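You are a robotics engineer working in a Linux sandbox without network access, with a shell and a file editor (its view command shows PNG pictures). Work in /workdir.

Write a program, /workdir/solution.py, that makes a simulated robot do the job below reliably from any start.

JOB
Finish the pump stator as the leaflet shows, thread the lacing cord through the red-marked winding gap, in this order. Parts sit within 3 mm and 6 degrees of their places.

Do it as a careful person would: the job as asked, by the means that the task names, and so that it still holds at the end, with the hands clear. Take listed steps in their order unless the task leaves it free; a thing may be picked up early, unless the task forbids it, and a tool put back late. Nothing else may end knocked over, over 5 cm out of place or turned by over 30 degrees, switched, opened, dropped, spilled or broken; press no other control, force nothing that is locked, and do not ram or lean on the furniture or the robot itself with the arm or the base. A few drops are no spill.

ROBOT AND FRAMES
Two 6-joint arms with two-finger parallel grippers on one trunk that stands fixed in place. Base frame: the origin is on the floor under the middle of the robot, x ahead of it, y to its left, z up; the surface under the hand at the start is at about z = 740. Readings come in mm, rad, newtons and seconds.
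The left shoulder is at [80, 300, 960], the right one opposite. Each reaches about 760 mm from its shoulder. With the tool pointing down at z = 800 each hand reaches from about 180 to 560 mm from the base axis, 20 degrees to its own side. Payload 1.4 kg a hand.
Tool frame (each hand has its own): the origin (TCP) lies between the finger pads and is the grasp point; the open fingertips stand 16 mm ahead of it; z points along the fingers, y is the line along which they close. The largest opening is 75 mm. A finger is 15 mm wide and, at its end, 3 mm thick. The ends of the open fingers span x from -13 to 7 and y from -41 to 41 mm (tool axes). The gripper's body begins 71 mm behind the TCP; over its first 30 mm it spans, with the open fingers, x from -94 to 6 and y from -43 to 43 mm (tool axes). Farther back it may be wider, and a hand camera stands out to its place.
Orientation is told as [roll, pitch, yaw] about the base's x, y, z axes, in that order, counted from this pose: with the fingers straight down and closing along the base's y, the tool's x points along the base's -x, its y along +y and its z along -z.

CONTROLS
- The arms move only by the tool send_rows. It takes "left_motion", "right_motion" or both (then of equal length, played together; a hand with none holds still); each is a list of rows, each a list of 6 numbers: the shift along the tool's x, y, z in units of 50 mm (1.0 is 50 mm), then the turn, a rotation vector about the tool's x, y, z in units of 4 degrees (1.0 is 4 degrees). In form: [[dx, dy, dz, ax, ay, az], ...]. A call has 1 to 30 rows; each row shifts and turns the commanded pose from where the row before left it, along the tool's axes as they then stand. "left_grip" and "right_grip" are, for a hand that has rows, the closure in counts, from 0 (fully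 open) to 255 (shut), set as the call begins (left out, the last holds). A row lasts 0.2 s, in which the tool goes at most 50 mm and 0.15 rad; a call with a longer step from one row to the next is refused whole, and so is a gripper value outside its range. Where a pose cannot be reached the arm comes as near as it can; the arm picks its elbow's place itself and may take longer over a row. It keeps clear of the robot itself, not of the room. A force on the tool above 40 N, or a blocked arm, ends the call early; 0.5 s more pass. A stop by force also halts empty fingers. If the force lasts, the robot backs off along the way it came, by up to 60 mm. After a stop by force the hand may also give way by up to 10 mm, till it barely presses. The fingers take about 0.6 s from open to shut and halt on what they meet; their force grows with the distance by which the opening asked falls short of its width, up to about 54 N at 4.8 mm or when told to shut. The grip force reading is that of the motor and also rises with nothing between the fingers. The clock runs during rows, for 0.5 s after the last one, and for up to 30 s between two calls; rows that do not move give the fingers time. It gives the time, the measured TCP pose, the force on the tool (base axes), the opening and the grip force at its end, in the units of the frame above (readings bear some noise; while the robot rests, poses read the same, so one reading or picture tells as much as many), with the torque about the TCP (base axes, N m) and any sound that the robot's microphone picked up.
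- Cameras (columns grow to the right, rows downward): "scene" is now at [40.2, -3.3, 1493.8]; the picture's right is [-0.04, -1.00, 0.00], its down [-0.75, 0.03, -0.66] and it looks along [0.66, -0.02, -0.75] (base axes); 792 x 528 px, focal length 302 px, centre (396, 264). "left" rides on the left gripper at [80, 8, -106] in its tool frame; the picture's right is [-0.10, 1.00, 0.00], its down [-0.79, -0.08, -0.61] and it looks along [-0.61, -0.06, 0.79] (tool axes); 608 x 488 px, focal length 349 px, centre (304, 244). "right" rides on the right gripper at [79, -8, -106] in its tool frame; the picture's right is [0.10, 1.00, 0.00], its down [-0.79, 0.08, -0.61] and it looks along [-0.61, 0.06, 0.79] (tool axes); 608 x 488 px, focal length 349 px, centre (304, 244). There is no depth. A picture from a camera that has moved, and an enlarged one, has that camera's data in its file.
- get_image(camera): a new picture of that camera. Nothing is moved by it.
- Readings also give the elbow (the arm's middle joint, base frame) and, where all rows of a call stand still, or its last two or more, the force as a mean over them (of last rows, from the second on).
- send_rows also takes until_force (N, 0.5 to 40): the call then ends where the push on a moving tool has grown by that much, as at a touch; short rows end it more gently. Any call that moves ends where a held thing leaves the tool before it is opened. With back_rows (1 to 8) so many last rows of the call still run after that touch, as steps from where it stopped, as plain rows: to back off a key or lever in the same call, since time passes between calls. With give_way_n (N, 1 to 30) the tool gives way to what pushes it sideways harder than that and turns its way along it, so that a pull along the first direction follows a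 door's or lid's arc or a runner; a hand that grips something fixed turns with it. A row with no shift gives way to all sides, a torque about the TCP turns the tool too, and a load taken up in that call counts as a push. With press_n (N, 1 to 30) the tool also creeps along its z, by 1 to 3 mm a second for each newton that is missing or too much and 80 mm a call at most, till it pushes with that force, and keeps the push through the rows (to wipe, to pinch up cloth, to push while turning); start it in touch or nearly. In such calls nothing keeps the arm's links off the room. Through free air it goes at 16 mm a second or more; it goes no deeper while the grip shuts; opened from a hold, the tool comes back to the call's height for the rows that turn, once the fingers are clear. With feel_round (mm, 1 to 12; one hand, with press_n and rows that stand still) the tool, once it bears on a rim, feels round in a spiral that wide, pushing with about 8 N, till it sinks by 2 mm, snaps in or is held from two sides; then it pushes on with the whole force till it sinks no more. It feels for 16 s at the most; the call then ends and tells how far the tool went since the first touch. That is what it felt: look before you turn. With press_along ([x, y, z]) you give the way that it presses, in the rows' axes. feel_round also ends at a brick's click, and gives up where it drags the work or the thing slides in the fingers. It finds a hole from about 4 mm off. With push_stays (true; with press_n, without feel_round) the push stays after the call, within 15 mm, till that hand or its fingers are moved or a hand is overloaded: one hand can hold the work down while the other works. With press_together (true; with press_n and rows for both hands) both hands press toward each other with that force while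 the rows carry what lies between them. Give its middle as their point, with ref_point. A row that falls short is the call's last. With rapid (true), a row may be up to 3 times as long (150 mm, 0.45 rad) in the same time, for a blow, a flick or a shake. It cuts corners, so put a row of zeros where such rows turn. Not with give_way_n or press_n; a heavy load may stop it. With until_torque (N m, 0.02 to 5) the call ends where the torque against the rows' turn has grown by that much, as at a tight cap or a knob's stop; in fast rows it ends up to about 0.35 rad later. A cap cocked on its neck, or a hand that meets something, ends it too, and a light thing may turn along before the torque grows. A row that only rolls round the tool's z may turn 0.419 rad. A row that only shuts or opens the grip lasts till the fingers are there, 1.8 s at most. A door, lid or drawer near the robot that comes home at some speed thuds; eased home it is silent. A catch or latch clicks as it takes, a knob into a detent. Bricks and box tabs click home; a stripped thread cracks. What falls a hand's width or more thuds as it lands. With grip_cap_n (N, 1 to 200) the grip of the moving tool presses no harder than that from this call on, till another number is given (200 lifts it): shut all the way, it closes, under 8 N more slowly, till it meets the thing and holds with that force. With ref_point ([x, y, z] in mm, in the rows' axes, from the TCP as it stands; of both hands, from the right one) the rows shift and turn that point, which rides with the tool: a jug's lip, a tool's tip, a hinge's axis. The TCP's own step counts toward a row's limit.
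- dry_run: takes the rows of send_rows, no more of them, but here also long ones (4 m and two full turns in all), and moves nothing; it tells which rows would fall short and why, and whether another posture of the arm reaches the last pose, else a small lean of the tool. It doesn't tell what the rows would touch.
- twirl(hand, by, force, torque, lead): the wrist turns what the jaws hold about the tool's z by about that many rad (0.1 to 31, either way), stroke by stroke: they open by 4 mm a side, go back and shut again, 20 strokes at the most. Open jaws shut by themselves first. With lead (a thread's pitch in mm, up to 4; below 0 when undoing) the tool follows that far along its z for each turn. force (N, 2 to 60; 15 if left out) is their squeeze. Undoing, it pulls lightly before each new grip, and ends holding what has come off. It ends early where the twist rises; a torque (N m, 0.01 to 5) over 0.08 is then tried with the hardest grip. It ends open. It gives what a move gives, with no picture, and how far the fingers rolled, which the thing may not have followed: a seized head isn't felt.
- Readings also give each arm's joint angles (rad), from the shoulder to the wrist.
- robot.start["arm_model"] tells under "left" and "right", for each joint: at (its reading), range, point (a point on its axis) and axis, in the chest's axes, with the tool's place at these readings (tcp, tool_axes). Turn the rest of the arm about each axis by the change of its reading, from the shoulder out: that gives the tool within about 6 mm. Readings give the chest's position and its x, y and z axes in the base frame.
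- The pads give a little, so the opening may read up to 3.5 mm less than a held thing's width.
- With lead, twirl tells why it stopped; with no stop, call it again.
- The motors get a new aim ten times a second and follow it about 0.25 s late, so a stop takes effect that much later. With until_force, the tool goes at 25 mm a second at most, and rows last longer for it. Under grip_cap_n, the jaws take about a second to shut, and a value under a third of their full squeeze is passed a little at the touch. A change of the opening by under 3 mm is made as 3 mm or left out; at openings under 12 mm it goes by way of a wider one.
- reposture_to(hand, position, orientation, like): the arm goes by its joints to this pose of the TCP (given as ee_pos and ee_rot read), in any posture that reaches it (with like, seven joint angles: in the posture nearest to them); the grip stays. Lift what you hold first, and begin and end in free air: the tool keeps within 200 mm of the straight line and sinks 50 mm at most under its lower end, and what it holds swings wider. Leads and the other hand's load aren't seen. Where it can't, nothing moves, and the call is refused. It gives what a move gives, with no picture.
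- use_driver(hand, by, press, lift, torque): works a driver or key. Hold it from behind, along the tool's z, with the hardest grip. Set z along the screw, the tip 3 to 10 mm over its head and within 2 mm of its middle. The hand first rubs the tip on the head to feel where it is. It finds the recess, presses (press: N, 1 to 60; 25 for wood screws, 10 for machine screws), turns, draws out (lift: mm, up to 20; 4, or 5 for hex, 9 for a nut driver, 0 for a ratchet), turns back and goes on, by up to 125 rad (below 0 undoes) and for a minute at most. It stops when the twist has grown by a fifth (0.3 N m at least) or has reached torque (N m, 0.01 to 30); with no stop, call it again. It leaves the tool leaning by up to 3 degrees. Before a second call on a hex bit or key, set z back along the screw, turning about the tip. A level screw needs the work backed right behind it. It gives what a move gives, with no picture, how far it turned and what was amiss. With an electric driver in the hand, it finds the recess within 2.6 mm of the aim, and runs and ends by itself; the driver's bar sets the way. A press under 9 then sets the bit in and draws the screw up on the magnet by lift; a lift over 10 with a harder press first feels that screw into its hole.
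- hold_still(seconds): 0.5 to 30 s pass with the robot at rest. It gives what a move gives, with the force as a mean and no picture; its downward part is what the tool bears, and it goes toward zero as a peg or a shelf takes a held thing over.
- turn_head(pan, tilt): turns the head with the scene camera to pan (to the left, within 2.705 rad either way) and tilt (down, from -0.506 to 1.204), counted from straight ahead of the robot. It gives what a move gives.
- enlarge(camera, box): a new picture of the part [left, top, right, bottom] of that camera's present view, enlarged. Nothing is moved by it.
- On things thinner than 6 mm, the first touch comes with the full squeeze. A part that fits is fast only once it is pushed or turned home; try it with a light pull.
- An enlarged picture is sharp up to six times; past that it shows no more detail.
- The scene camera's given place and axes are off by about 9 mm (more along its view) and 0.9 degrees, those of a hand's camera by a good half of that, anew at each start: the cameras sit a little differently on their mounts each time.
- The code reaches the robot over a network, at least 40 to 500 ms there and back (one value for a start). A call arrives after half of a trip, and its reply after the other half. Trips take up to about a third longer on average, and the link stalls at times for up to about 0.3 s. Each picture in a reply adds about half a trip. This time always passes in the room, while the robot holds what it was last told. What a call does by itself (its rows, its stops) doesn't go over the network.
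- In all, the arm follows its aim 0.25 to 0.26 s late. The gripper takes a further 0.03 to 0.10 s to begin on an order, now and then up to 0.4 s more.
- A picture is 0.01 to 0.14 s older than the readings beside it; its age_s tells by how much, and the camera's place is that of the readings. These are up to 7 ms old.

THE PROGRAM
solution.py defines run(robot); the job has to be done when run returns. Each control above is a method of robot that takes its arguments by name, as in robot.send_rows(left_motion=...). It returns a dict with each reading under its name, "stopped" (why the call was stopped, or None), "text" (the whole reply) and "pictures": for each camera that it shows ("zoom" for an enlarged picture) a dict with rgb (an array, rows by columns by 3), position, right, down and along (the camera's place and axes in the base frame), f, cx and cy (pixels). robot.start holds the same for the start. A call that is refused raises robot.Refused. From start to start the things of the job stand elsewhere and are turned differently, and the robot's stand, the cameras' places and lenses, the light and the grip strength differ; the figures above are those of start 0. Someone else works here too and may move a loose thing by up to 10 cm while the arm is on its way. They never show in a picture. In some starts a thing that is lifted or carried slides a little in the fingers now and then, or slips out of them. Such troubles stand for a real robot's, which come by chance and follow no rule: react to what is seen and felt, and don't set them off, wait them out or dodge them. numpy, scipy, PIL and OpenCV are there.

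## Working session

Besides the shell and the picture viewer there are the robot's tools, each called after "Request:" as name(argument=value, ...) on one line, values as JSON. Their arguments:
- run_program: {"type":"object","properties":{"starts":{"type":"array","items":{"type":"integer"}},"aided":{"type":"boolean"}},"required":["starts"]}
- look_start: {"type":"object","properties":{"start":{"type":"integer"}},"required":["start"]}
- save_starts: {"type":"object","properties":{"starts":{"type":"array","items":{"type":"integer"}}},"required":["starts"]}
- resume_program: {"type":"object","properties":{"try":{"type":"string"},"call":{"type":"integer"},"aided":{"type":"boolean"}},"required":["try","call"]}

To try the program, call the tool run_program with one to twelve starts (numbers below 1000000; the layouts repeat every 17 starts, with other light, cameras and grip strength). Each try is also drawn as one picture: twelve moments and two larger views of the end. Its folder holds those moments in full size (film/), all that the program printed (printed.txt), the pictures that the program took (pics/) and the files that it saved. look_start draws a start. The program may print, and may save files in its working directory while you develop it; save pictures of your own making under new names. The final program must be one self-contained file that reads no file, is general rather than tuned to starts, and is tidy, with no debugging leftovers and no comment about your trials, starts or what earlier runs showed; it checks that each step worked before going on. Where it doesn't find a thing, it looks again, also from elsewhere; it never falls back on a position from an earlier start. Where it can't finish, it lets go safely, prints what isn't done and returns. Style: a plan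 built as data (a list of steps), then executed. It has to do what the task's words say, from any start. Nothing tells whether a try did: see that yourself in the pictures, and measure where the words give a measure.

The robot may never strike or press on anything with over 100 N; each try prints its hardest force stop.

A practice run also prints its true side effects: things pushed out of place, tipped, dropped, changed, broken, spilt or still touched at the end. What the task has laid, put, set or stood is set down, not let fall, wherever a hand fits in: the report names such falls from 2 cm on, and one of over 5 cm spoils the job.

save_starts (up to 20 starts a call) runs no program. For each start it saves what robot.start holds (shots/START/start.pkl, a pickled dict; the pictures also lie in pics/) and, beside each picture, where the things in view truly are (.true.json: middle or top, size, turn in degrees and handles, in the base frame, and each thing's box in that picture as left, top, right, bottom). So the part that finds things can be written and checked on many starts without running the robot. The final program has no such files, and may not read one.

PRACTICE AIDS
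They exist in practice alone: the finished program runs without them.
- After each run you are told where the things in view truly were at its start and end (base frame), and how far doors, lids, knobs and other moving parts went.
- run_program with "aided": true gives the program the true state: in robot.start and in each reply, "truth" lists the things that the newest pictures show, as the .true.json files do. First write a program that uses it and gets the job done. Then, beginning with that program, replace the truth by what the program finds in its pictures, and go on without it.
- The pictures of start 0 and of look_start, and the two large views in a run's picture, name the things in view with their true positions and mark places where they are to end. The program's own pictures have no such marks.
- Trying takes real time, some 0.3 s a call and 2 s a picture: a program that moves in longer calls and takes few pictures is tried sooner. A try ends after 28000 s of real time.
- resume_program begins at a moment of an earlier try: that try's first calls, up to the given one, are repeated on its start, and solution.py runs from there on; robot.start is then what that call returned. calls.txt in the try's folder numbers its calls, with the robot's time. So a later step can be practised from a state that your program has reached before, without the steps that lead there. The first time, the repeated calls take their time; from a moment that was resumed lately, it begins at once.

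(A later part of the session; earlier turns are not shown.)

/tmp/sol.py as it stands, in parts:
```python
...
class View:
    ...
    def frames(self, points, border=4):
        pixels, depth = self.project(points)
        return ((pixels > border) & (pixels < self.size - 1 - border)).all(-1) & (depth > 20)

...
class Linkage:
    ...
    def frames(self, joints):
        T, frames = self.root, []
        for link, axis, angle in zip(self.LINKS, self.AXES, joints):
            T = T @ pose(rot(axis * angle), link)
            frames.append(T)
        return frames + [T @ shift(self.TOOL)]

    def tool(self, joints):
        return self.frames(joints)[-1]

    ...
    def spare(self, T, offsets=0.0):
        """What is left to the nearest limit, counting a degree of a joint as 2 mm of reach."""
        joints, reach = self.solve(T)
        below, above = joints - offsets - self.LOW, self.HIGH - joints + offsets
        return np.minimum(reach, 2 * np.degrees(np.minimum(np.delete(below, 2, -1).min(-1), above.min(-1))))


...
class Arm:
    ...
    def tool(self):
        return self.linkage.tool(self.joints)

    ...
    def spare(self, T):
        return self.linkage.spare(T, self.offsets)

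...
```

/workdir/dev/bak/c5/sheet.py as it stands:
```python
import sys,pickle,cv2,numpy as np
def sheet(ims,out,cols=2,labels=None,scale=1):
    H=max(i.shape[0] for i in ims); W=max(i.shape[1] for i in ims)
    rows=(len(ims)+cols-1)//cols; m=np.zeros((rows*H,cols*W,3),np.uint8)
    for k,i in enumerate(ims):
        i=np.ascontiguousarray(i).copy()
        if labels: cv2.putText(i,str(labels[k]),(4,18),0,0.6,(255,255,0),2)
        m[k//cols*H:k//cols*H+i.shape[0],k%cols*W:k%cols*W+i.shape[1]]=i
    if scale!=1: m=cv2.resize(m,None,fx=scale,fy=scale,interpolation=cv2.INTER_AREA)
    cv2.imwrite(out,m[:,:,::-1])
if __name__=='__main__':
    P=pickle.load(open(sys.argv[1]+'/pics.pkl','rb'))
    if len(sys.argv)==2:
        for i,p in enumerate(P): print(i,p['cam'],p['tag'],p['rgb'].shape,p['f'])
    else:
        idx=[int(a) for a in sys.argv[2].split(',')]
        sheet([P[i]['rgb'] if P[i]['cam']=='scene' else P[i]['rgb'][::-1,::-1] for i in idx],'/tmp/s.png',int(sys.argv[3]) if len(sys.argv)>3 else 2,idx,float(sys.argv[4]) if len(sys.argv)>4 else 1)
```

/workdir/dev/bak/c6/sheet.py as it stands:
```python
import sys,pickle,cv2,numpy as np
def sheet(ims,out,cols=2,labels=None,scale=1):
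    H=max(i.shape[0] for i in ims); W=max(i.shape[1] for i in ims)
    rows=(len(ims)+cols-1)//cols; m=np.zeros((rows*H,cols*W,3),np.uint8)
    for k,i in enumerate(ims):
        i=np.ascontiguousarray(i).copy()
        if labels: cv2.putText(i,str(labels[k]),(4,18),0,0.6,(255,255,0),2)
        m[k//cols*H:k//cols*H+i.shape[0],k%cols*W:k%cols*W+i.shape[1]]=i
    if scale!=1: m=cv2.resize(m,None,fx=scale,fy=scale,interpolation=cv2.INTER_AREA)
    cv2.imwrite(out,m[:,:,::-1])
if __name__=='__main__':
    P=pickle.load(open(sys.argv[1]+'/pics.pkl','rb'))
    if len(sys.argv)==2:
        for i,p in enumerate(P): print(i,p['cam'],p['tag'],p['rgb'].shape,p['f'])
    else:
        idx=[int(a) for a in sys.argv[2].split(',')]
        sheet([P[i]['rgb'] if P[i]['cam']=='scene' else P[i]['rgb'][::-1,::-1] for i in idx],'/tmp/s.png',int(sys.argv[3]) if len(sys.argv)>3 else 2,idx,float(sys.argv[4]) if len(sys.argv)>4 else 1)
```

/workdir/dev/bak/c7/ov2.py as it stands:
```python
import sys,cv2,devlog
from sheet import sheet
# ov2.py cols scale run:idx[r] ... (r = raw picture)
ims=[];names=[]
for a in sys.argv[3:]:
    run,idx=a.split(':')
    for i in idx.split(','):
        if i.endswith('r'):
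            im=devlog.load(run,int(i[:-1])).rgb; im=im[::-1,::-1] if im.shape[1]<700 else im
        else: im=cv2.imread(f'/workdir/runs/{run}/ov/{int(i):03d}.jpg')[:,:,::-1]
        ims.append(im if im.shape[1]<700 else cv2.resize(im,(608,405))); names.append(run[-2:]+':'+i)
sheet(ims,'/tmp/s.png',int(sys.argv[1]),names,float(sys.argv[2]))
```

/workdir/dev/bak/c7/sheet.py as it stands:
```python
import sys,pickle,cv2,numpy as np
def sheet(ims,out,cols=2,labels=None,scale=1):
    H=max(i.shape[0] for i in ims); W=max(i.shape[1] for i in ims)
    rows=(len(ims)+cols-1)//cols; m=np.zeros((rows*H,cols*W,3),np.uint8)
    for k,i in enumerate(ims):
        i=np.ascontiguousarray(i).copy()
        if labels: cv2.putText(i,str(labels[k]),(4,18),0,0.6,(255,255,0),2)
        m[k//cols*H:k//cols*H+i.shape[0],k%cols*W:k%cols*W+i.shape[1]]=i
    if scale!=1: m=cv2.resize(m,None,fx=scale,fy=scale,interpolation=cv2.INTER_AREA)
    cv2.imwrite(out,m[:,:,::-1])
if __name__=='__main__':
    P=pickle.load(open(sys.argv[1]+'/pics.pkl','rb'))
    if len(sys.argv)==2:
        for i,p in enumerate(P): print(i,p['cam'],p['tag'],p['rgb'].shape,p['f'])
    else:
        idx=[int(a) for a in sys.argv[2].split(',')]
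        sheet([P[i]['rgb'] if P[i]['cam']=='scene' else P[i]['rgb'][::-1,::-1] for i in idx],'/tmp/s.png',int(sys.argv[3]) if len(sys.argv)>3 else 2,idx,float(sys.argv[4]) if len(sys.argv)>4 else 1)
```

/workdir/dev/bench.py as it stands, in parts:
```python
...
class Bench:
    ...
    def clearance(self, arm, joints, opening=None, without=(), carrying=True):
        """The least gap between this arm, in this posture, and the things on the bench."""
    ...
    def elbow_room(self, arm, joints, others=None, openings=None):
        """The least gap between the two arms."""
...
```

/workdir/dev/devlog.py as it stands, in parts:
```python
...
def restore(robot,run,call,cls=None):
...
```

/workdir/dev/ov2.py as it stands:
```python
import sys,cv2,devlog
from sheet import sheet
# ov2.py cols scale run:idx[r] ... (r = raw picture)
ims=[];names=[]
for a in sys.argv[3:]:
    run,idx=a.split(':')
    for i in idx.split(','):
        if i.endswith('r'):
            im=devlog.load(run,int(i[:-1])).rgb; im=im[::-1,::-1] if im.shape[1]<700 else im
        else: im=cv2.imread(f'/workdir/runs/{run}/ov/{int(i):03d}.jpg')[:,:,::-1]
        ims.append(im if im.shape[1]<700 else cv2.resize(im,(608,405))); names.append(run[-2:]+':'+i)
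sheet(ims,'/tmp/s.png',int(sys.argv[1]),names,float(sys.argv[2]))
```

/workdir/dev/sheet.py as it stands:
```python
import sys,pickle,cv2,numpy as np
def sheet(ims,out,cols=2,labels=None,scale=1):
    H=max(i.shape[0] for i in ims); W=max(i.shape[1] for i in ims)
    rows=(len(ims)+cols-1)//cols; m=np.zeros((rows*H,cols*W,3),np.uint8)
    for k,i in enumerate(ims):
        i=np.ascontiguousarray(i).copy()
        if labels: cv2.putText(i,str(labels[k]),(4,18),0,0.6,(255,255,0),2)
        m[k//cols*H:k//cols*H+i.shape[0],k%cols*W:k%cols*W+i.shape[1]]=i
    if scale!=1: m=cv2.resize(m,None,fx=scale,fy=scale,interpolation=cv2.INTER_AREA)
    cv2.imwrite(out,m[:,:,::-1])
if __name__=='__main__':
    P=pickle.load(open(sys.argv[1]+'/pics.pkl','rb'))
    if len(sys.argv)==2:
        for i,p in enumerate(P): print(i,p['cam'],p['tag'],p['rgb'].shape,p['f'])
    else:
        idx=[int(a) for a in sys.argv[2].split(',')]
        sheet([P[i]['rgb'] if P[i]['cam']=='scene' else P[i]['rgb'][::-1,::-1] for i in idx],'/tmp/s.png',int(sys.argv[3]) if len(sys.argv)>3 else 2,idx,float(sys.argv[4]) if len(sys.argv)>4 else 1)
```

```bash
cd /workdir/dev; w(){ awk -v a=$2 -v b=$3 '{c=substr($2,2)+0} /^ *[0-9]+ c/ && c>=a && c<=b' /workdir/runs/$1/log.txt | grep -v "route\|CHECK" | sed 's/  */ /g' | cut -d' ' -f3,5- | cut -c1-130; echo; }; w 025_start57 560 567; w 025_start54 196 213; w 025_start52 777 791; w 025_start51 704 732 | grep -v "stator\|held"
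```

```text
c561 stator left 0.64 184 [-0.27 -0.26 -0.1 0.04 -0.01 0.1 ] [ov266]
c561 held slot wedge 0.85 92 [-0.39 0.01 0.26 0.17 0.24 -0.24] [ov267]
c561 AT 4.36 [ 0.69 -0.43 0. ] 
c561 lead 12.36 [-0.69 0.43 0. ] lag [-5.36 -0.54 -5.48] [0.03 0.02 0.73] 
c562 lead 8.00 [ 1.15 -0.2 0. ] lag [-4.1 -0.79 -4.14] [-0.23 0.03 0.44] 
c563 lead 5.77 [-0.49 0.2 0. ] lag [-4.89 -0.63 -4.89] [-0.48 0.79 0.77] 
c564 lead 4.86 [-1.22 -0.43 0. ] lag [-5.64 -1.14 -6.83] [ 0.49 -0.56 1.4 ] 
c565 lead 1.89 [-1.05 0.4 0. ] lag [-6.15 -0.6 -6.34] [0.37 0.39 1.37] 
c566 lead 0.69 [-1.06 0.19 0. ] lag [-6.79 -0.57 -7.03] [0.59 0.13 0.87] 
c567 stator left 0.66 109 [-1.92 1.02 0.82 0.12 -0.03 0.07] [ov268]
c567 held slot wedge 0.82 64 [ 0.23 -0.06 0.25 0.11 -0.23 -0.19] [ov269]
c567 ENTRY False -8.13 [ 3.45 -1.45 0. ] 

c196 stator left 0.58 125 [-0.13 0.98 0.47 -0.07 0.16 0.1 ] [ov76]
c196 held slot wedge 0.83 88 [-1.05 0.07 0.39 0.1 0.63 -0.08] [ov77]
c196 lead 5.18 [1.05 0.78 0. ] lag [ 2.33 0.21 -3.93] [ 0.28 -0.01 0.55] 
c197 lead 3.50 [0.44 0.93 0. ] lag [ 2.47 0.77 -4.81] [-0.63 0.55 0.75] 
c198 lead 0.70 [0.16 0.63 0. ] lag [ 2.45 1. -4.52] [-1.72 0.82 0.33] 
c199 stator left 0.59 96 [-1.59 1.1 0.42 0.05 0.03 0.1 ] [ov78]
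c199 held slot wedge 0.78 83 [-1.06 0.09 0.39 0.11 0.64 -0.08] [ov79]
c199 AT 4.31 [ 1.4 -1.78 0. ] 
c201 stator left 0.78 87 [-0.38 0.66 0.7 0.04 0.05 0.01] [ov80]
c201 held slot wedge 0.78 83 [-1.25 0.04 0.38 0.07 0.76 -0.08] [ov81]
c201 AT 0.43 [ 0.56 -1.23 0. ] 
c203 stator left 0.68 64 [-0.08 0.05 -0.02 0.04 0.04 0.08] [ov82]
c203 held slot wedge 0.81 77 [-0.99 0.03 0.39 0.07 0.58 -0.09] [ov83]
c203 AT -1.09 [ 0.48 -1.05 0. ] 
c205 stator left 0.69 59 [0.2 0.42 0.18 0.03 0.05 0.07] [ov84]
c205 held slot wedge 0.78 75 [-0.71 -0.01 0.41 0.02 0.4 -0.06] [ov85]
c205 AT -1.09 [ 0.8 -1.16 0. ] 
c207 stator left 0.59 48 [ 0.21 0.28 -0.15 0.02 0.02 0.09] [ov86]
c207 held slot wedge 0.85 84 [-0.63 0.02 0.42 0.05 0.32 -0.03] [ov87]
c207 AT -1.10 [-0.04 -0.36 0. ] 
c207 lead 6.90 [0.03 0.36 0. ] lag [1.69 2.07 0.36] [ 3.16 -2.51 0.22] 
c208 lead 6.84 [-0.81 0.8 0. ] lag [ 1.21 2.5 -2.52] [ 1.97 -1.47 0.99] 
c209 lead 6.55 [-0.67 0.59 0. ] lag [ 0.93 2.77 -5.22] [-1.38 1. 0.41] 
c210 lead 6.58 [-1.1 0.95 0. ] lag [ 0.33 3.32 -8.21] [ 0.63 -0.71 1.29] 
c211 lead 6.26 [-0.97 0.55 0. ] lag [ 0.01 3.29 -10.83] [-5.02 3.1 0.66] 
c212 lead 6.20 [-1.71 1.17 0. ] lag [ -1.07 4.13 -13.72] [ 0.47 -0.31 1.65] 
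c213 stator left 0.62 46 [-0.46 -0.39 -0.67 0.04 0.06 0. ] [ov88]
c213 held slot wedge 0.85 82 [-0.13 -0.01 0.45 0.04 0. -0.05] [ov89]
c213 ENTRY False -1.03 [ 2.63 -0.9 0. ] 

c777 stator right 0.69 116 [-1.89 2.66 -0.35 -0.04 0. 0.09] [ov273]
c777 wide 0.63 74 [-1.06 -4.97 -2.84 -4.7 1.42 -0.19] 
c777 held phase separator 0.55 59 [-0.91 -0.47 -0.13 -0.3 0.91 -0.01] [ov274]
c778 stator left 0.63 185 [-0. -0.01 -0. -0. -0.02 -0.02] [ov275]
c778 watched 0.95 114 [ 2.64 1.12 -1.31 0.36 -0.63 0.44] [ov276]
c778 AT 4.95 [ 2.85 -2.2 0. ] 
c780 stator right 0.68 123 [ 0.52 -0.11 -0.24 -0.04 -0.04 0.02] [ov277]
c780 wide 0.60 67 [-0.93 -2.43 -0.96 -0.9 1.12 -0.01] 
c780 held phase separator 0.64 71 [-0.78 -0.89 -0.8 -0.63 0.75 0.26] [ov278]
c781 stator left 0.58 171 [ 0.24 -0.28 -0.27 -0.09 -0.09 -0.03] [ov279]
c781 watched 0.97 117 [ 2.72 1.05 -0.65 0.28 -1.21 0.53] [ov280]
c781 AT 1.64 [ 0.18 -1.17 0. ] 
c783 stator right 0.67 124 [ 0.07 -0.07 -0.16 -0.05 -0.05 0.05] [ov281]
c783 wide 0.57 54 [-0.7 -4.58 -3.71 -2.54 0.64 -0.05] 
c783 held phase separator 0.31 34 [-0.5 -0.37 -0.27 -0.27 0.41 0.27] [ov282]
c784 stator left 0.58 170 [ 0.02 -0.01 -0.03 -0. -0.01 -0.01] [ov283]
c784 watched 0.99 119 [ 1.96 0.74 -1.24 0.38 -1.05 0.55] [ov284]
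c784 AT 1.55 [-0.09 -0.57 0. ] 
c784 lead 9.55 [0.09 0.57 0. ] lag [ 1.36 1.92 -0.63] [-1.4 -1.19 -0.23] 
c785 lead 8.54 [-0.28 0.08 0. ] lag [ 1.04 1.77 -2.62] [-2.06 -2.17 0.19] 
c786 lead 7.54 [-1.54 -1.72 0. ] lag [-0.21 0.2 -4.56] [-0.05 -0.27 1.33] 
c787 lead 7.43 [-2.34 -2.18 0. ] lag [-1.45 -1.15 -7.29] [-0.49 -0.17 1.52] 
c788 lead 7.33 [-2.75 -2.07 0. ] lag [ -2.93 -2.12 -10.02] [0.79 0.26 2.31] 
c789 lead 7.53 [-2.25 -2.74 0. ] lag [ -3.86 -3.86 -13.06] [-1.41 -1.15 1.76] 
c790 stator right 0.73 123 [-0.27 0.56 -0.41 -0.03 -0.02 0.04] [ov285]
c790 wide 0.56 45 [-0.88 -4.98 -4.47 -3.69 1.04 -0.15] 
c790 held phase separator 0.47 51 [-0.67 -0.42 -0.2 -0.27 0.66 0.03] [ov286]
c791 stator left 0.59 178 [ 0.09 -0.06 -0.04 0. 0.01 0. ] [ov287]
c791 watched 0.98 61 [ 1.65 0.79 -1.09 0.65 -1. 0.37] [ov288]
c791 ENTRY False -0.24 [2.58 2.47 0. ] 

c704 lead 1.90 [-0.11 0.11 -0.75] lag [ 1.59 -0.58 -1.54] [-2.7 -1.54 0.36] 
c705 lead 0.39 [-0.36 0.36 0.55] lag [ 1.49 0.04 -0.81] [-1.69 -1.04 -0.1 ] 
c706 wide 0.59 16 [ 25.14 0.79 -4.64 0.69 -17.17 -0.08] 
c707 watched 0.83 86 [ 0.57 0.04 0.41 0.09 -0.47 -0.17] [ov386]
c707 lead 5.99 [-1.01 1.01 0.03] lag [ 1.49 0.03 -0.81] [-1.69 -1.04 -0.1 ] 
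c708 lead 2.41 [-0.63 0.63 -0.36] lag [ 0.86 -0.12 -1.06] [-2.6 -1.79 0.23] 
c709 lead 0.01 [ 0.37 -0.37 1.14] lag [ 1.33 -0.71 -0.12] [-0.85 -0.31 -0.12] 
c710 wide 0.42 17 [ 2.13 -0.03 -0.67 0.09 -1.02 0.25] 
c711 watched 0.76 81 [-0.25 -0.65 0.51 -0.08 -0.03 0.03] [ov390]
c711 AT 4.77 [-0.64 0.64 -1.61] 
c713 wide 0.49 19 [ 4.83 0.41 -0.76 0.49 -3.82 0.22] 
c714 watched 0.78 84 [-0.01 -0.44 0.57 -0.04 -0.16 -0.06] [ov394]
c714 AT 4.75 [-0.72 0.72 -1.5 ] 
c716 wide 0.49 18 [ 4.67 0.06 -0.99 0.15 -3.58 0.22] 
c717 watched 0.74 80 [ 0.31 -0.07 1.95 0.15 -0.45 -0.02] [ov398]
c717 AT 4.69 [-0.79 0.79 -1.43] 
c719 wide 0.44 17 [ 1.85 0.01 -0.32 0.11 -0.62 0.2 ] 
c720 watched 0.78 85 [ 0.47 0.04 1.99 0.27 -0.51 -0.03] [ov402]
c720 AT 4.74 [-0.83 0.83 -1.69] 
c722 wide 0.71 35 [ 9.4 0.33 -1.98 0.44 -8.93 0.38] 
c722 SLID 
c723 watched 0.16 23 [ 5.13 5.64 -1.35 0.65 -0.45 0.14] [ov406]
c723 AT 1.86 [-0.71 0.71 8.04] 
c725 wide 0.71 34 [-0.08 0.36 0.05 0.35 0.09 0.04] 
c726 watched 0.75 85 [-2.39 2.52 -4.68 -4.07 3.33 3.39] [ov410]
c726 AT 0.04 [-2.45 2.45 2.76] 
c727 lead 9.08 [ 0.94 -0.94 1.16] lag [ 1.38 -1.82 -1.25] [-1.08 -0.49 0.86] 
c728 lead 5.93 [-1.36 1.36 -0.36] lag [-0.34 -0.27 -1.4 ] [-1.13 -1.07 -0.23] 
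c729 lead 2.65 [ 0.65 -0.65 -0.25] lag [ 0.19 -1.33 -1.65] [-3.15 -1.82 0.1 ] 
c730 lead -0.07 [ 0.14 -0.14 -0.34] lag [ 0.02 -1.55 -2.05] [-3.47 -1.98 0.01] 
c732 watched 0.15 13 [ 1.65 1.97 -1.02 0.15 -0.28 0.04] [ov414]
c732 ENTRY False -7.53 [ 3.33 -3.33 4.09] 
```

```bash
cd /workdir/dev; for r in /workdir/runs/025_start*; do grep "=====\|ENTRY True\|RELEASE" $r/log.txt | awk '/=====/{s=$5} /ENTRY/{printf "%s:%s ", s, $6}'; echo; done; awk '/===== 11/{f=1} /===== 13/{exit} f' /workdir/runs/025_start55/log.txt | grep "=====\|chain\|RELEASE\|SEATED\|TRUTH\|nudged\|TROUBLE\|STOPPED\|TEXT\|fingering" | sed 's/  */ /g' | cut -c1-220
```

```text
5:-7.87 6:-9.74 7:-7.44 8:-6.25 9:-9.45 10:-7.85 11:-6.38 12:-8.56 13:-7.61 14:-7.31 15:-7.69 16:-9.23 18:-6.91 
5:-7.35 6:-8.37 7:-8.00 8:-7.41 9:-7.17 10:-6.77 11:-6.94 12:-8.41 13:-7.73 14:-8.18 15:-8.31 16:-7.88 18:-7.21 
99:-7.06 99:-7.32 
5:-7.39 6:-9.17 7:-8.29 8:-8.06 9:-7.40 10:-7.66 11:-6.01 12:-8.25 13:-8.74 14:-8.31 15:-8.78 16:-6.59 18:-7.26 
5:-6.83 6:-8.26 7:-7.19 8:-15.55 9:-7.62 10:-8.88 11:-6.84 12:-6.86 13:-7.12 14:-8.70 15:-7.67 16:-7.51 18:-7.87 
5:-7.75 6:-8.47 7:-7.42 8:-8.08 9:-6.86 10:-8.08 11:-6.73 12:-8.01 13:-6.76 14:-8.14 15:-6.81 16:-9.76 18:-6.10 
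5:-8.54 6:-8.85 7:-7.52 8:-7.49 9:-7.40 10:-7.70 11:-7.39 12:-6.91 13:-8.81 14:-9.05 15:-6.61 16:-6.68 18:-8.67 
5:-7.00 6:-7.59 7:-8.20 8:-8.21 9:-7.37 10:-8.54 11:-6.71 12:-9.45 13:-7.22 14:-8.90 15:-8.21 16:-7.63 18:-7.92 
 990 c390 t642 ===== 11 phase separator at 22.5 degrees cpu 100 MB 141 
 991 c390 t642 chain 18.09 [('left', 68)] 0.00 
 1023 c405 t671 chain 13.60 [('left', 144)] 0.00 
 1117 c438 t720 RELEASE ((5.784170790028), ([2.61, 0.64, 0. ])) 
 1128 c442 t727 SEATED 0.70 96 [-0.7 -0.82 -0.3 0.26 11.1 -0.2 ] 
 1128 c442 t727 TRUTH pse a21.1 r61.1 z33 t10 y-69 
 1137 c442 t727 fingering 142 3.49 left [[-0.58 0.67 -0.46]
 1179 c457 t763 nudged [ 0.41 -0.31 0.03 -0.16 0.37 -0.23] [ov234]
 1185 c460 t768 SEATED 0.78 62 [ 0.86 -0.55 -0.37 1.16 -6.35 0.28] 
 1185 c460 t768 TRUTH pse a21.3 r57.9 z33 t9 y-69 
 1191 c460 t768 fingering 187 0.32 left [[ 0.89 0.07 0.46]
 1240 c475 t809 nudged [-0.8 -0.72 1.03 -0.05 -0.4 -0.13] [ov241]
 1248 c479 t813 SEATED 0.59 99 [ 1.07 0.02 -0.35 0.29 -6.2 -1.31] 
 1248 c479 t813 TRUTH pse a21.3 r57.9 z33 t9 y-69 
 1255 c479 t813 fingering 195 0.22 left [[ 0.89 0.07 0.46]
 1311 c497 t858 nudged [-0.64 -1.39 -0.3 -0.01 -0.3 -0.17] [ov250]
 1319 c501 t863 SEATED 0.67 123 [ 1.43 -0.67 0.46 0.55 -9.17 0.17] 
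 1319 c501 t863 TRUTH pse a21.3 r57.9 z33 t9 y-69 
 1326 c501 t863 fingering 201 0.47 left [[ 0.77 0.31 0.56]
 1366 c516 t898 nudged [ 0.15 -0.46 0.02 -0.35 -0.26 -0.07] [ov258]
 1373 c519 t903 SEATED 0.95 42 [ 0.13 0.16 -0.2 -0.24 0.05 0.55] 
 1373 c519 t903 TRUTH pse a20.6 r59.8 z33 t0 y-69 
 1373 c519 t903 ===== 12 phase separator at -22.5 degrees cpu 169 MB 141 
 1381 c519 t903 chain 35.34 [('left', 67), ('right', 33)] 0.00 
 1415 c530 t930 chain 32.28 [('left', 144), ('right', 33)] 0.00 
 1427 c531 t937 STOPPED stopped in row 16 (left hand): the arm was blocked; the commanded pose is now the measured one 
 1427 c532 t937 TROUBLE the left arm was stopped: stopped in row 16 (left hand): the arm was blocked; the commanded pose is now the measured one Traceback (most recent call last):
 self.hand_over(chain)
 1429 c532 t937 chain 32.28 [('left', 144), ('right', 33)] 0.00 
 1438 c534 t941 chain 32.05 [('left', 144), ('right', 33)] 0.00 
 1477 c547 t966 chain 0.00 [('right', 144)] 0.00 
 1598 c584 t1020 RELEASE ((1.0672289730453777), ([ 0.56, -0.79, 0. ])) 
 1611 c588 t1027 SEATED 0.93 135 [ 0.53 -1.11 -0.16 -0.14 -0.87 -1.28] 
 1611 c588 t1027 TRUTH pse a20.6 r59.8 z33 t0 y-69 | pse a-24.0 r59.1 z33 t0 y-113 
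```

```bash
cd /workdir/dev; awk '/===== 17/{f=1} /===== 19/{exit} f' /workdir/runs/025_start54/log.txt | grep "=====\|chain\|RELEASE\|SEATED\|TRUTH\|swept\|TROUBLE\|STOPPED\|TEXT\|closed\|held\|SLID\|ENTRY\|CHECK" | sed 's/  */ /g' | cut -c1-150 | head -70
```

```text
 2210 c755 t1335 ===== 17 finding the bodkin cpu 231 MB 141 
 2210 c755 t1335 CHECKPOINT 755 step 17 
 2271 c762 t1371 TRUTH lacing bodkin [ -56. -147. -89.] t90 y-94 
 2271 c762 t1371 ===== 18 bodkin in the marked gap cpu 252 MB 155 
 2271 c762 t1371 CHECKPOINT 762 step 18 
 2294 c762 t1371 chain 71.44 [('right', 166), ('left', 82), ('right', 40)] 12.00 
 2357 c776 t1427 swept from [ov398]
 2365 c778 t1430 swept to [ov399]
 2432 c789 t1470 TRUTH lacing bodkin [ -49. -148. -94.] t180 y-92 
 2508 c800 t1517 swept from [ov410]
 2515 c802 t1520 swept to [ov411]
 2569 c811 t1554 TRUTH lacing bodkin [ -49. -148. -94.] t180 y-92 
 2584 c812 t1554 TROUBLE no grip takes it there Traceback (most recent call last):
 chain = self.plan_for(seat)
 2584 c812 t1554 CHECKPOINT 812 trouble 
 2618 c823 t1590 swept from [ov422]
 2624 c825 t1594 swept to [ov423]
 2669 c832 t1626 TRUTH lacing bodkin [ -49. -148. -94.] t180 y-92 
 2711 c843 t1658 swept from [ov431]
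 2715 c845 t1662 swept to [ov432]
 2756 c852 t1691 TRUTH lacing bodkin [ -48. -147. -94.] t180 y-92 
 2770 c853 t1691 TROUBLE no grip takes it there Traceback (most recent call last):
 chain = self.plan_for(seat)
 2770 c853 t1691 CHECKPOINT 853 trouble 
 2803 c864 t1731 swept from [ov441]
 2808 c866 t1735 swept to [ov442]
 2851 c873 t1767 TRUTH lacing bodkin [ -46. -147. -94.] t180 y-92 
 2889 c885 t1802 swept from [ov450]
 2894 c887 t1806 swept to [ov451]
 2932 c894 t1834 TRUTH lacing bodkin [ -45. -147. -94.] t180 y-92 
 2944 c895 t1834 TROUBLE no grip takes it there Traceback (most recent call last):
 chain = self.plan_for(seat)
 2944 c895 t1834 CHECKPOINT 895 trouble 
 2982 c906 t1874 swept from [ov460]
 2988 c908 t1878 swept to [ov461]
 3021 c915 t1904 TRUTH lacing bodkin [ -44. -147. -94.] t180 y-92 
 3059 c928 t1940 swept from [ov469]
 3064 c930 t1944 swept to [ov470]
 3092 c937 t1968 TRUTH lacing bodkin [ -42. -146. -94.] t180 y-92 
 3098 c937 t1968 chain 21.96 [('right', 94)] 18.00 
 3120 c945 t1992 closed 3.40 [-0.65 -0.37 -0.62 0.4 0.43 -0.18] [-1.72 -0.41 0.35] 
 3127 c947 t1995 held lacing bodkin 0.51 19 [-0.87 -0.32 -0.19 -0.22 0.39 -0.13] [ov478]
 3129 c947 t1995 chain 6.00 [('right', 172)] 18.00 
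 3143 c948 t2001 CHECKPOINT 948 approach 
 3161 c951 t2006 held lacing bodkin 0.62 25 [-0.34 -0.25 0.08 0.07 -0.14 -0.38] [ov481]
 3180 c957 t2016 held lacing bodkin 0.63 24 [-0.66 -0.47 0.04 -0.08 0.09 -0.46] [ov485]
 3197 c963 t2024 held lacing bodkin 0.62 25 [-0.51 -0.32 0.05 0.04 -0.09 -0.42] [ov489]
 3201 c964 t2024 CHECKPOINT 964 mouth 
 3217 c969 t2032 held lacing bodkin 0.71 27 [-0.27 -0.23 0.12 0.14 -0.29 -0.44] [ov493]
 3221 c970 t2032 ENTRY True -7.26 [ 0.36 -0.36 -0.05] 
 3242 c976 t2042 CHECKPOINT 976 release 
 3245 c977 t2042 held lacing bodkin 0.67 24 [-0.73 -0.44 -0.03 -0.09 0.11 -0.42] [ov497]
 3249 c978 t2042 RELEASE ((18.087511152697875), ([-0.15, 0.15, -0.85])) 
 3257 c980 t2048 CHECKPOINT 980 placed 
 3267 c982 t2048 SEATED 0.42 36 [ 4.91 0.28 20.46 1.77 -0.1 -0. ] 
 3267 c982 t2048 TRUTH lbo a-135.6 r64.4 z1 t180 y-136 
 3289 c986 t2061 SEATED 0.60 37 [ 5. -0.26 19.53 -3.81 0.02 0. ] 
 3289 c986 t2061 TRUTH lbo a-135.6 r64.4 z1 t180 y-136 
```

```bash
cd /workdir/dev; ./py ov2.py 3 0.9 025_start54:398r,399r,410r,411r,469r,470r; w(){ awk -v a=$2 -v b=$3 '{c=substr($2,2)+0} /^ *[0-9]+ c/ && c>=a && c<=b' /workdir/runs/$1/log.txt | grep -v "route\|CHECK" | sed 's/  */ /g' | cut -d' ' -f3,5- | cut -c1-130; echo; }; w 025_start54 762 778 | grep -v vantage;  w 025_start54 789 802 | grep -v "vantage\|study"; grep -A2 fingering /workdir/runs/025_start54/log.txt | tail -24 | head -9
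```

```text
c762 rests 0.77 110 [ 4.08 -6.05 -1.67 -0.11 0.02 0.22] [ov394]
c762 study [((0.92), (0.64), (0.74), ([ -59.1, -143.2, -88.7]), ([0.02, 1. , 0.01])), ((0.92), (0.64), (0.73), ([ -59.1, -143.2, -
c762 TRUTH lacing bodkin [ -56. -147. -89.] t90 y-94 
c762 ===== 18 bodkin in the marked gap cpu 252 MB 155 
c762 chain 71.44 [('right', 166), ('left', 82), ('right', 40)] 12.00 
c762 fingering 28 -1.96 right [[ 0.24 0.94 0.24]
c764 look right lacing bodkin 0.85 145 [ 4.99 -6.94 -2.94 0.63 -0.96 0.34] [0.51 0.68 1.53] [ov396]
c766 settle [2.45 0.75 0.47] [-3.22 -0.74 0.45] 
c767 settle [-1.96 -0.88 -0.34] [-3.04 -0.91 0.59] 
c768 look right lacing bodkin 0.59 66 [ 0.39 2.96 0.23 -0.02 0.11 0.06] [0.89 0.17 0.82] [ov397]
c769 settle [ 2.19 -0.38 1.09] [-3. -0.98 0.42] 
c770 settle [-0.93 -0.37 -0.65] [-3. -0.33 0.42] 
c770 lead 15.65 [-0.93 -0.37 0. ] lag [ 0.82 -0.67 0.22] [-3. -0.33 0.42] 
c771 lead 13.43 [-0.93 -0.37 0. ] lag [ 0.27 -0.89 -0.56] [-1.22 -0.1 0.63] 
c772 lead 10.14 [-0.42 -0.06 0. ] lag [ 0.22 -0.8 -0.27] [-0.67 -0.2 0.57] 
c773 lead 8.00 [-0.9 -0.37 0. ] lag [-0.51 -1.15 -1.13] [ 0.4 -0.04 1. ] 
c774 lead 7.30 [-1.2 -0.37 0. ] lag [-1.36 -1.37 -3.43] [ 0.81 -0.07 2.69] 
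c775 lead 7.23 [-1.1 -0.47 0. ] lag [-1.97 -1.69 -6.36] [ 1.8 -0.21 4.15] 
c776 swept from [ov398]
c778 swept to [ov399]

c789 rests 0.86 169 [ 0.12 -2.52 -0.94 -0.07 -0.03 0.36] [ov406]
c789 TRUTH lacing bodkin [ -49. -148. -94.] t180 y-92 
c789 fingering 7 3.39 right [[ 0.83 0.48 0.28]
c791 look right lacing bodkin 0.94 113 [ 0.25 -3.3 -4.02 0.55 1.43 0.21] [0.12 1.02 1.73] [ov408]
c793 settle [1.2 0.77 0.99] [-2.93 -1.09 0.69] 
c794 look right lacing bodkin 0.49 33 [ 0.78 0.41 0.82 -0.47 0.22 0.15] [1.02 0.95 1.32] [ov409]
c795 settle [0. 1.01 0.07] [-2.43 -0.31 0.53] 
c795 lead 14.93 [0. 1.01 0. ] lag [0. 1.01 0.07] [-2.43 -0.31 0.53] 
c796 lead 12.74 [-0.18 -0.83 0. ] lag [-0.18 -0.23 -0.74] [-1.73 -0.51 0.83] 
c797 lead 11.79 [-0.87 -0.52 0. ] lag [-0.97 -0.41 -2.79] [-0.34 -0.61 1.83] 
c798 lead 11.79 [-0.87 -0.52 0. ] lag [-1.49 -0.72 -5.79] [ 0.03 -0.67 2.62] 
c799 lead 11.59 [-0.77 -0.41 0. ] lag [-1.91 -0.93 -8.59] [ 0.37 -0.93 5.29] 
c800 swept from [ov410]
c802 swept to [ov411]

--
 2593 c812 t1554 fingering 18 2.07 right [[   0.93    0.25    0.28]
 [   0.27    0.07   -0.96]
 [ -60.33 -142.84  -72.59]] [29.98 -1.12  0.    0.    0.    0.  ] 
--
 2677 c832 t1626 fingering 15 2.85 right [[   0.68    0.68    0.28]
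 [   0.19    0.19   -0.96]
 [ -60.65 -146.73  -72.8 ]] [29.98 -0.95  0.    0.    0.    0.  ] 
--
```

View /tmp/s.png

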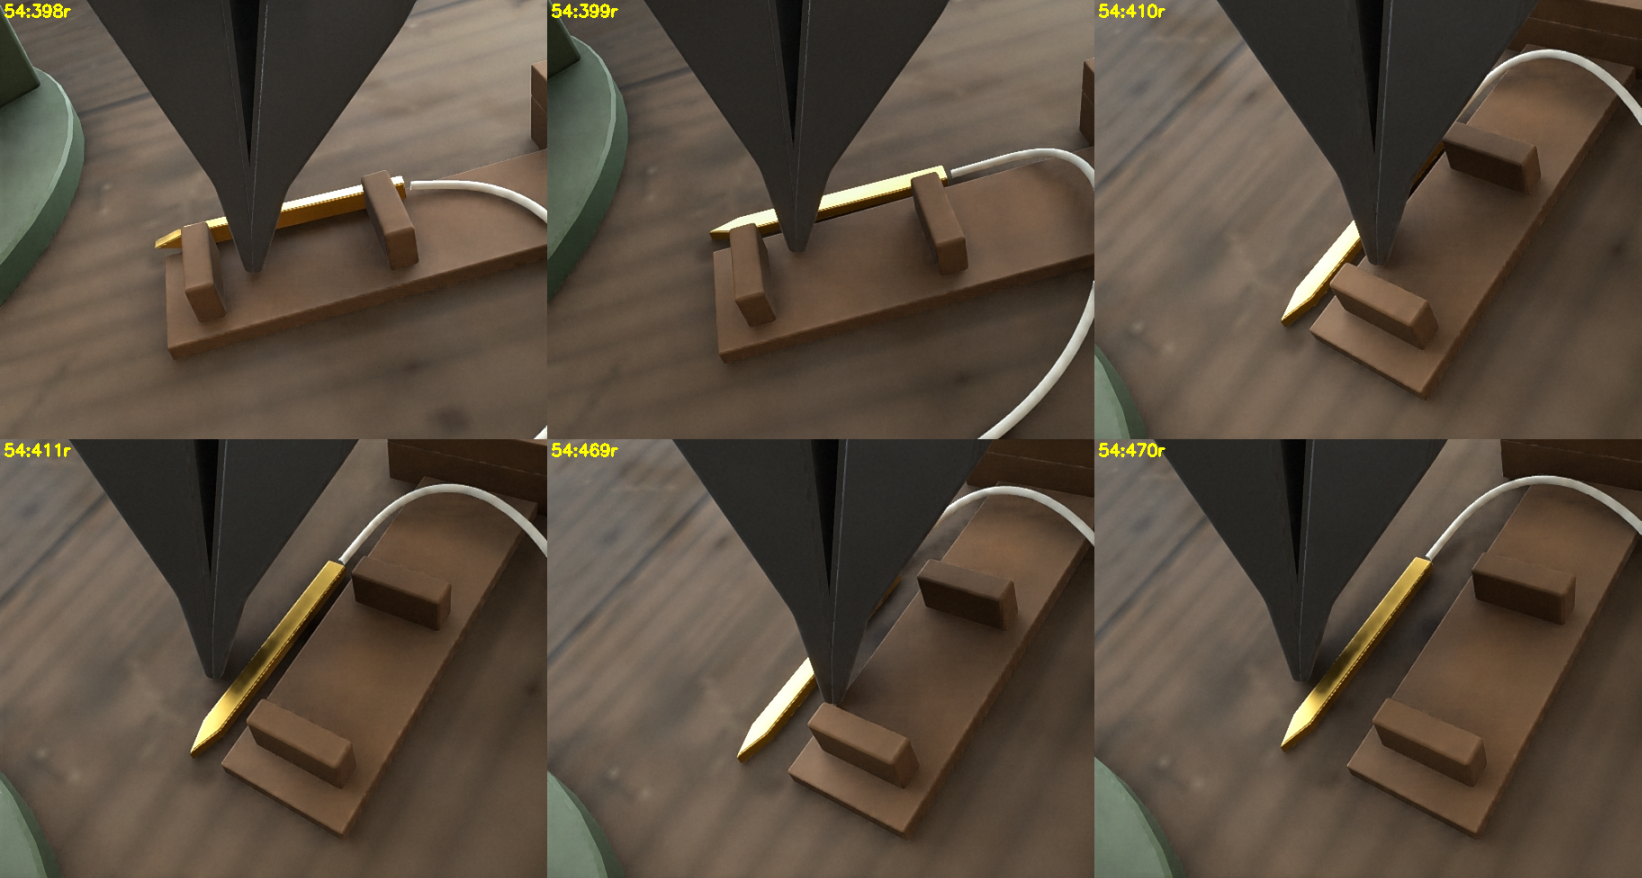

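```bash
cd /workdir/dev; for r in 52 67; do awk '/===== 17/{f=1} /ENTRY/&&f{exit} f' /workdir/runs/025_start$r/log.txt | grep "=====\|chain\|TRUTH\|swept\|TROUBLE\|STOPPED\|TEXT\|closed\|held\|SLID\|CHECK" | sed 's/  */ /g' | cut -c1-130 | head -24; done; ls /workdir/runs/025_start55/cp | sort -n | tr '\n' ' '; sed -n '529,534p' /workdir/runs/025_start55/calls.txt | cut -c1-250; grep -B3 "STOPPED" /workdir/runs/025_start55/log.txt | cut -c1-200; grep -o "ov[0-9]*" <(grep -A12 TROUBLE /workdir/runs/025_start55/log.txt) | head -1
```

```text
 3270 c1152 t1978 ===== 17 finding the bodkin cpu 410 MB 150 
 3270 c1152 t1978 CHECKPOINT 1152 step 17 
 3332 c1163 t2024 TRUTH lacing bodkin [ -57. -158. -89.] t90 y-91 
 3332 c1163 t2024 ===== 18 bodkin in the marked gap cpu 435 MB 150 
 3332 c1163 t2024 CHECKPOINT 1163 step 18 
 3338 c1163 t2024 chain 12.55 [('right', 137)] 12.00 
 3367 c1172 t2055 closed 1.70 [-0.35 0.02 0.4 0. 0.27 -0.01] [ 0.26 -0.19 0.62] 
 3376 c1174 t2058 held lacing bodkin 0.55 16 [-0.17 0.1 0.05 -0.06 -0.02 -0.22] [ov585]
 3376 c1174 t2058 chain 3.93 [('right', 172)] 12.00 
 3384 c1175 t2062 CHECKPOINT 1175 approach 
 3400 c1178 t2067 held lacing bodkin 0.57 16 [-0.21 0.08 0.06 -0.04 0.01 -0.23] [ov588]
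 3426 c1185 t2080 held lacing bodkin 0.50 13 [-0.11 0.12 0.02 -0.04 -0.03 -0.16] [ov592]
 3439 c1188 t2085 held lacing bodkin 0.59 16 [-0.21 0.06 0.05 -0.02 0.03 -0.2 ] [ov596]
 3443 c1189 t2085 CHECKPOINT 1189 mouth 
 3462 c1195 t2095 held lacing bodkin 0.52 15 [-0.23 -0.01 0.09 -0.07 0.02 -0.23] [ov600]
 1551 c557 t980 ===== 17 finding the bodkin cpu 170 MB 137 
 1551 c557 t980 CHECKPOINT 557 step 17 
 1609 c564 t1018 TRUTH lacing bodkin [ -52. -151. -93.] t90 y-90 
 1609 c564 t1018 ===== 18 bodkin in the marked gap cpu 189 MB 152 
 1609 c564 t1018 CHECKPOINT 564 step 18 
 1712 c579 t1082 swept from [ov309]
 1717 c581 t1086 swept to [ov310]
 1749 c588 t1111 TRUTH lacing bodkin [ -44. -151. -94.] t180 y-93 
 1809 c605 t1166 swept from [ov318]
 1813 c607 t1170 swept to [ov319]
 1860 c615 t1203 TRUTH lacing bodkin [ -42. -151. -94.] t180 y-93 
 1874 c615 t1203 chain 45.02 [('right', 158), ('left', 38)] 15.00 
 1903 c627 t1240 closed 3.60 [-1.21 -1.16 -0.35 0.53 -0.69 -0.56] [0.49 0.19 2.47] 
 1910 c629 t1242 held lacing bodkin 0.49 33 [-0.49 -0.13 -0.21 0. 0.28 -0.17] [ov327]
 1928 c629 t1242 chain 34.71 [('right', 172), ('left', 38)] 15.00 
 1962 c631 t1261 held lacing bodkin 0.49 33 [-0.15 -0.14 -0.09 -0.11 0.15 -0.12] [ov328]
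 1962 c631 t1261 CHECKPOINT 631 meeting 
 1986 c639 t1278 closed 3.60 [-0.33 0.75 -0.66 0.22 0.18 0.09] [0.2 0.73 0.05] 
 1993 c642 t1281 held lacing bodkin 0.87 40 [-1.1 -0.03 0.18 0.06 0.66 0.09] [ov331]
 1997 c642 t1281 chain 5.55 [('left', 172)] 15.00 
 2025 c644 t1296 CHECKPOINT 644 approach 
 2035 c645 t1296 held lacing bodkin 0.65 30 [-1.53 -0.29 0.33 -0.01 1.34 0.29] [ov333]
 2064 c651 t1308 held lacing bodkin 0.80 36 [-1.58 0.07 0.35 0.19 1.55 0.11] [ov335]
 2081 c655 t1313 SLID 
0.pkl 4.pkl 6.pkl 16.pkl 26.pkl 31.pkl 43.pkl 53.pkl 63.pkl 66.pkl 67.pkl 79.pkl 90.pkl 101.pkl 104.pkl 105.pkl 115.pkl 126.pkl 136.pkl 139.pkl 140.pkl 150.pkl 162.pkl 182.pkl 209.pkl 233.pkl 256.pkl 279.pkl 290.pkl 294.pkl 296.pkl 306.pkl 318.pkl 339.pkl 350.pkl 353.pkl 354.pkl 365.pkl 376.pkl 386.pkl 389.pkl 390.pkl 406.pkl 422.pkl 436.pkl 440.pkl 519.pkl 532.pkl 535.pkl 549.pkl 574.pkl 582.pkl 586.pkl 588.pkl 604.pkl 619.pkl 628.pkl 632.pkl 634.pkl 647.pkl 666.pkl 680.pkl 684.pkl 686.pkl 699.pkl 717.pkl 733.pkl 737.pkl 739.pkl 756.pkl 783.pkl 798.pkl 802.pkl 804.pkl 811.pkl 825.pkl 840.pkl 853.pkl 857.pkl 859.pkl 880.pkl 901.pkl 906.pkl 927.pkl 529 929.9 s send_rows
530 930.1 s enlarge
531 936.8 s send_rows
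532 937.0 s enlarge
533 940.9 s send_rows
534 941.1 s enlarge
 1413 c530 t930 held phase separator 0.35 23 [ 0.6   0.11 -0.25  0.21 -0.33  0.64] [ov263]
 1415 c530 t930 chain 32.28 [('left', 144), ('right', 33)] 0.00 
 1416 c530 t930 route [0, 3, 1] 2.10 12.68 25 
 1427 c531 t937 STOPPED stopped in row 16 (left hand): the arm was blocked; the commanded pose is now the measured one 
ov
```

```bash
cd /workdir/dev; cat > /tmp/bl.py <<'E'
import devlog; devlog.STATE['offline']=True
from job import *
b=devlog.restore(None,'025_start55',532,Job)
L,R=b.arms
print('L',np.degrees(L.read),np.degrees(L.offsets),'R',np.degrees(R.read))
print(L.tool[:3],'clear',b.clearance(L,L.joints),'elbow',b.elbow_room(L,L.joints),'spare',L.spare(L.tool))
print([f[:3,3].round() for f in L.on_base.frames(L.read)])
b2=devlog.restore(None,'025_start55',535,Job); print('goal',np.degrees(b2.arms[0].read))
E
./py /tmp/bl.py; ./py ov2.py 2 0.9 025_start55:264r,263r; awk '/===== 18/{f=1} /===== 19/{exit} f' /workdir/runs/025_start67/log.txt | grep "chain\|SLID\|held\|wide\|watched\|ENTRY\|AT " | sed 's/  */ /g' | cut -c1-130 | sed -n '8,40p'
```

```text
L [-25.64  44.43  76.02  75.28  61.4   55.02] [ 0.71  0.6  -0.39  2.15 -2.01  2.49] R [-36.63   5.58  87.67  89.17  -0.76  -0.94]
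[[  -0.47    0.71   -0.52 -227.52]
 [   0.71   -0.05   -0.7   -11.55]
 [  -0.52   -0.7    -0.48   10.67]] clear 30 elbow 342.99038663943253 spare 52.276078026373725
[array([ 60., 300., 960.]), array([ 78., 291., 960.]), array([ 245.,  211., 1148.]), array([ 441.,  117., 1021.]), array([423., 126., 950.]), array([423., 126., 950.]), array([318.,  33., 849.])]
goal [-25.21  43.43  77.72  74.76  62.08  55.48]
 1997 c642 t1281 chain 5.55 [('left', 172)] 15.00 
 2035 c645 t1296 wide 0.77 23 [-6.28 0.06 1.24 0.01 6.1 -0.05] 
 2035 c645 t1296 held lacing bodkin 0.65 30 [-1.53 -0.29 0.33 -0.01 1.34 0.29] [ov333]
 2064 c651 t1308 held lacing bodkin 0.80 36 [-1.58 0.07 0.35 0.19 1.55 0.11] [ov335]
 2081 c655 t1313 wide 0.86 25 [-6.14 0.05 1.4 0.01 5.76 -0.05] 
 2081 c655 t1313 SLID 
 2081 c655 t1313 held lacing bodkin 0.86 25 [-6.14 0.05 1.4 0.01 5.76 -0.05] [ov337]
 2081 c655 t1313 AT 4.45 [-0.32 0.32 -5.68] 
 2090 c657 t1317 held lacing bodkin 0.76 22 [-0.03 0. 0.02 -0.01 0.1 -0. ] [ov339]
 2090 c657 t1317 AT 4.48 [-0.32 0.32 -0.96] 
 2120 c663 t1325 held lacing bodkin 0.79 23 [ 0.03 0.04 0.07 0.01 0.39 -0.04] [ov341]
 2120 c663 t1325 ENTRY True -7.92 [-1.31 1.31 -1.85] 
 2152 c670 t1334 held lacing bodkin 0.90 26 [ 0.01 -0. 0.05 -0. 0.39 -0. ] [ov343]
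```

View /tmp/s.png

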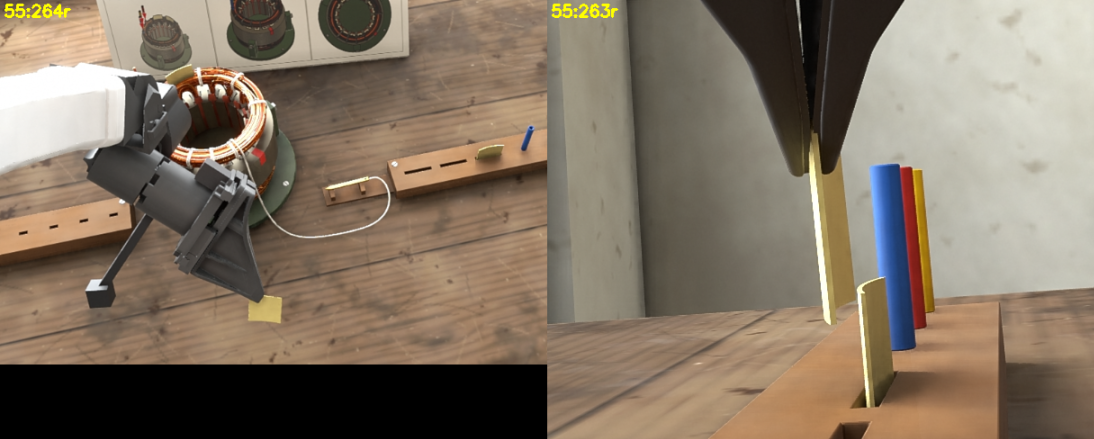

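```bash
cd /workdir/dev; ./py ov2.py 3 0.9 025_start67:335,337,337r 025_start51:400,404,404r; grep "ov40[0-6]\]" /workdir/runs/025_start51/log.txt | cut -c1-120
```

```text
 1943 c719 t1165 held lacing bodkin 0.44 18 [-0.08 -0.28 -0.    0.05 -0.01  0.37] [ov400]
 1946 c720 t1165 stator left 0.54 77 [-0.01 -0.01 -0.02 -0.02  0.02 -0.01] [ov401]
 1947 c720 t1165 watched 0.78 85 [ 0.47  0.04  1.99  0.27 -0.51 -0.03] [ov402]
 1952 c722 t1168 stator right 0.88 89 [ 0.17 -0.51 -0.4  -0.05  0.01  0.02] [ov403]
 1952 c722 t1168 held lacing bodkin 0.71 35 [ 9.4   0.33 -1.98  0.44 -8.93  0.38] [ov404]
 1956 c723 t1168 stator left 0.54 76 [ 0.01 -0.01 -0.01  0.    0.02 -0.  ] [ov405]
 1956 c723 t1168 watched 0.16 23 [ 5.13  5.64 -1.35  0.65 -0.45  0.14] [ov406]
```

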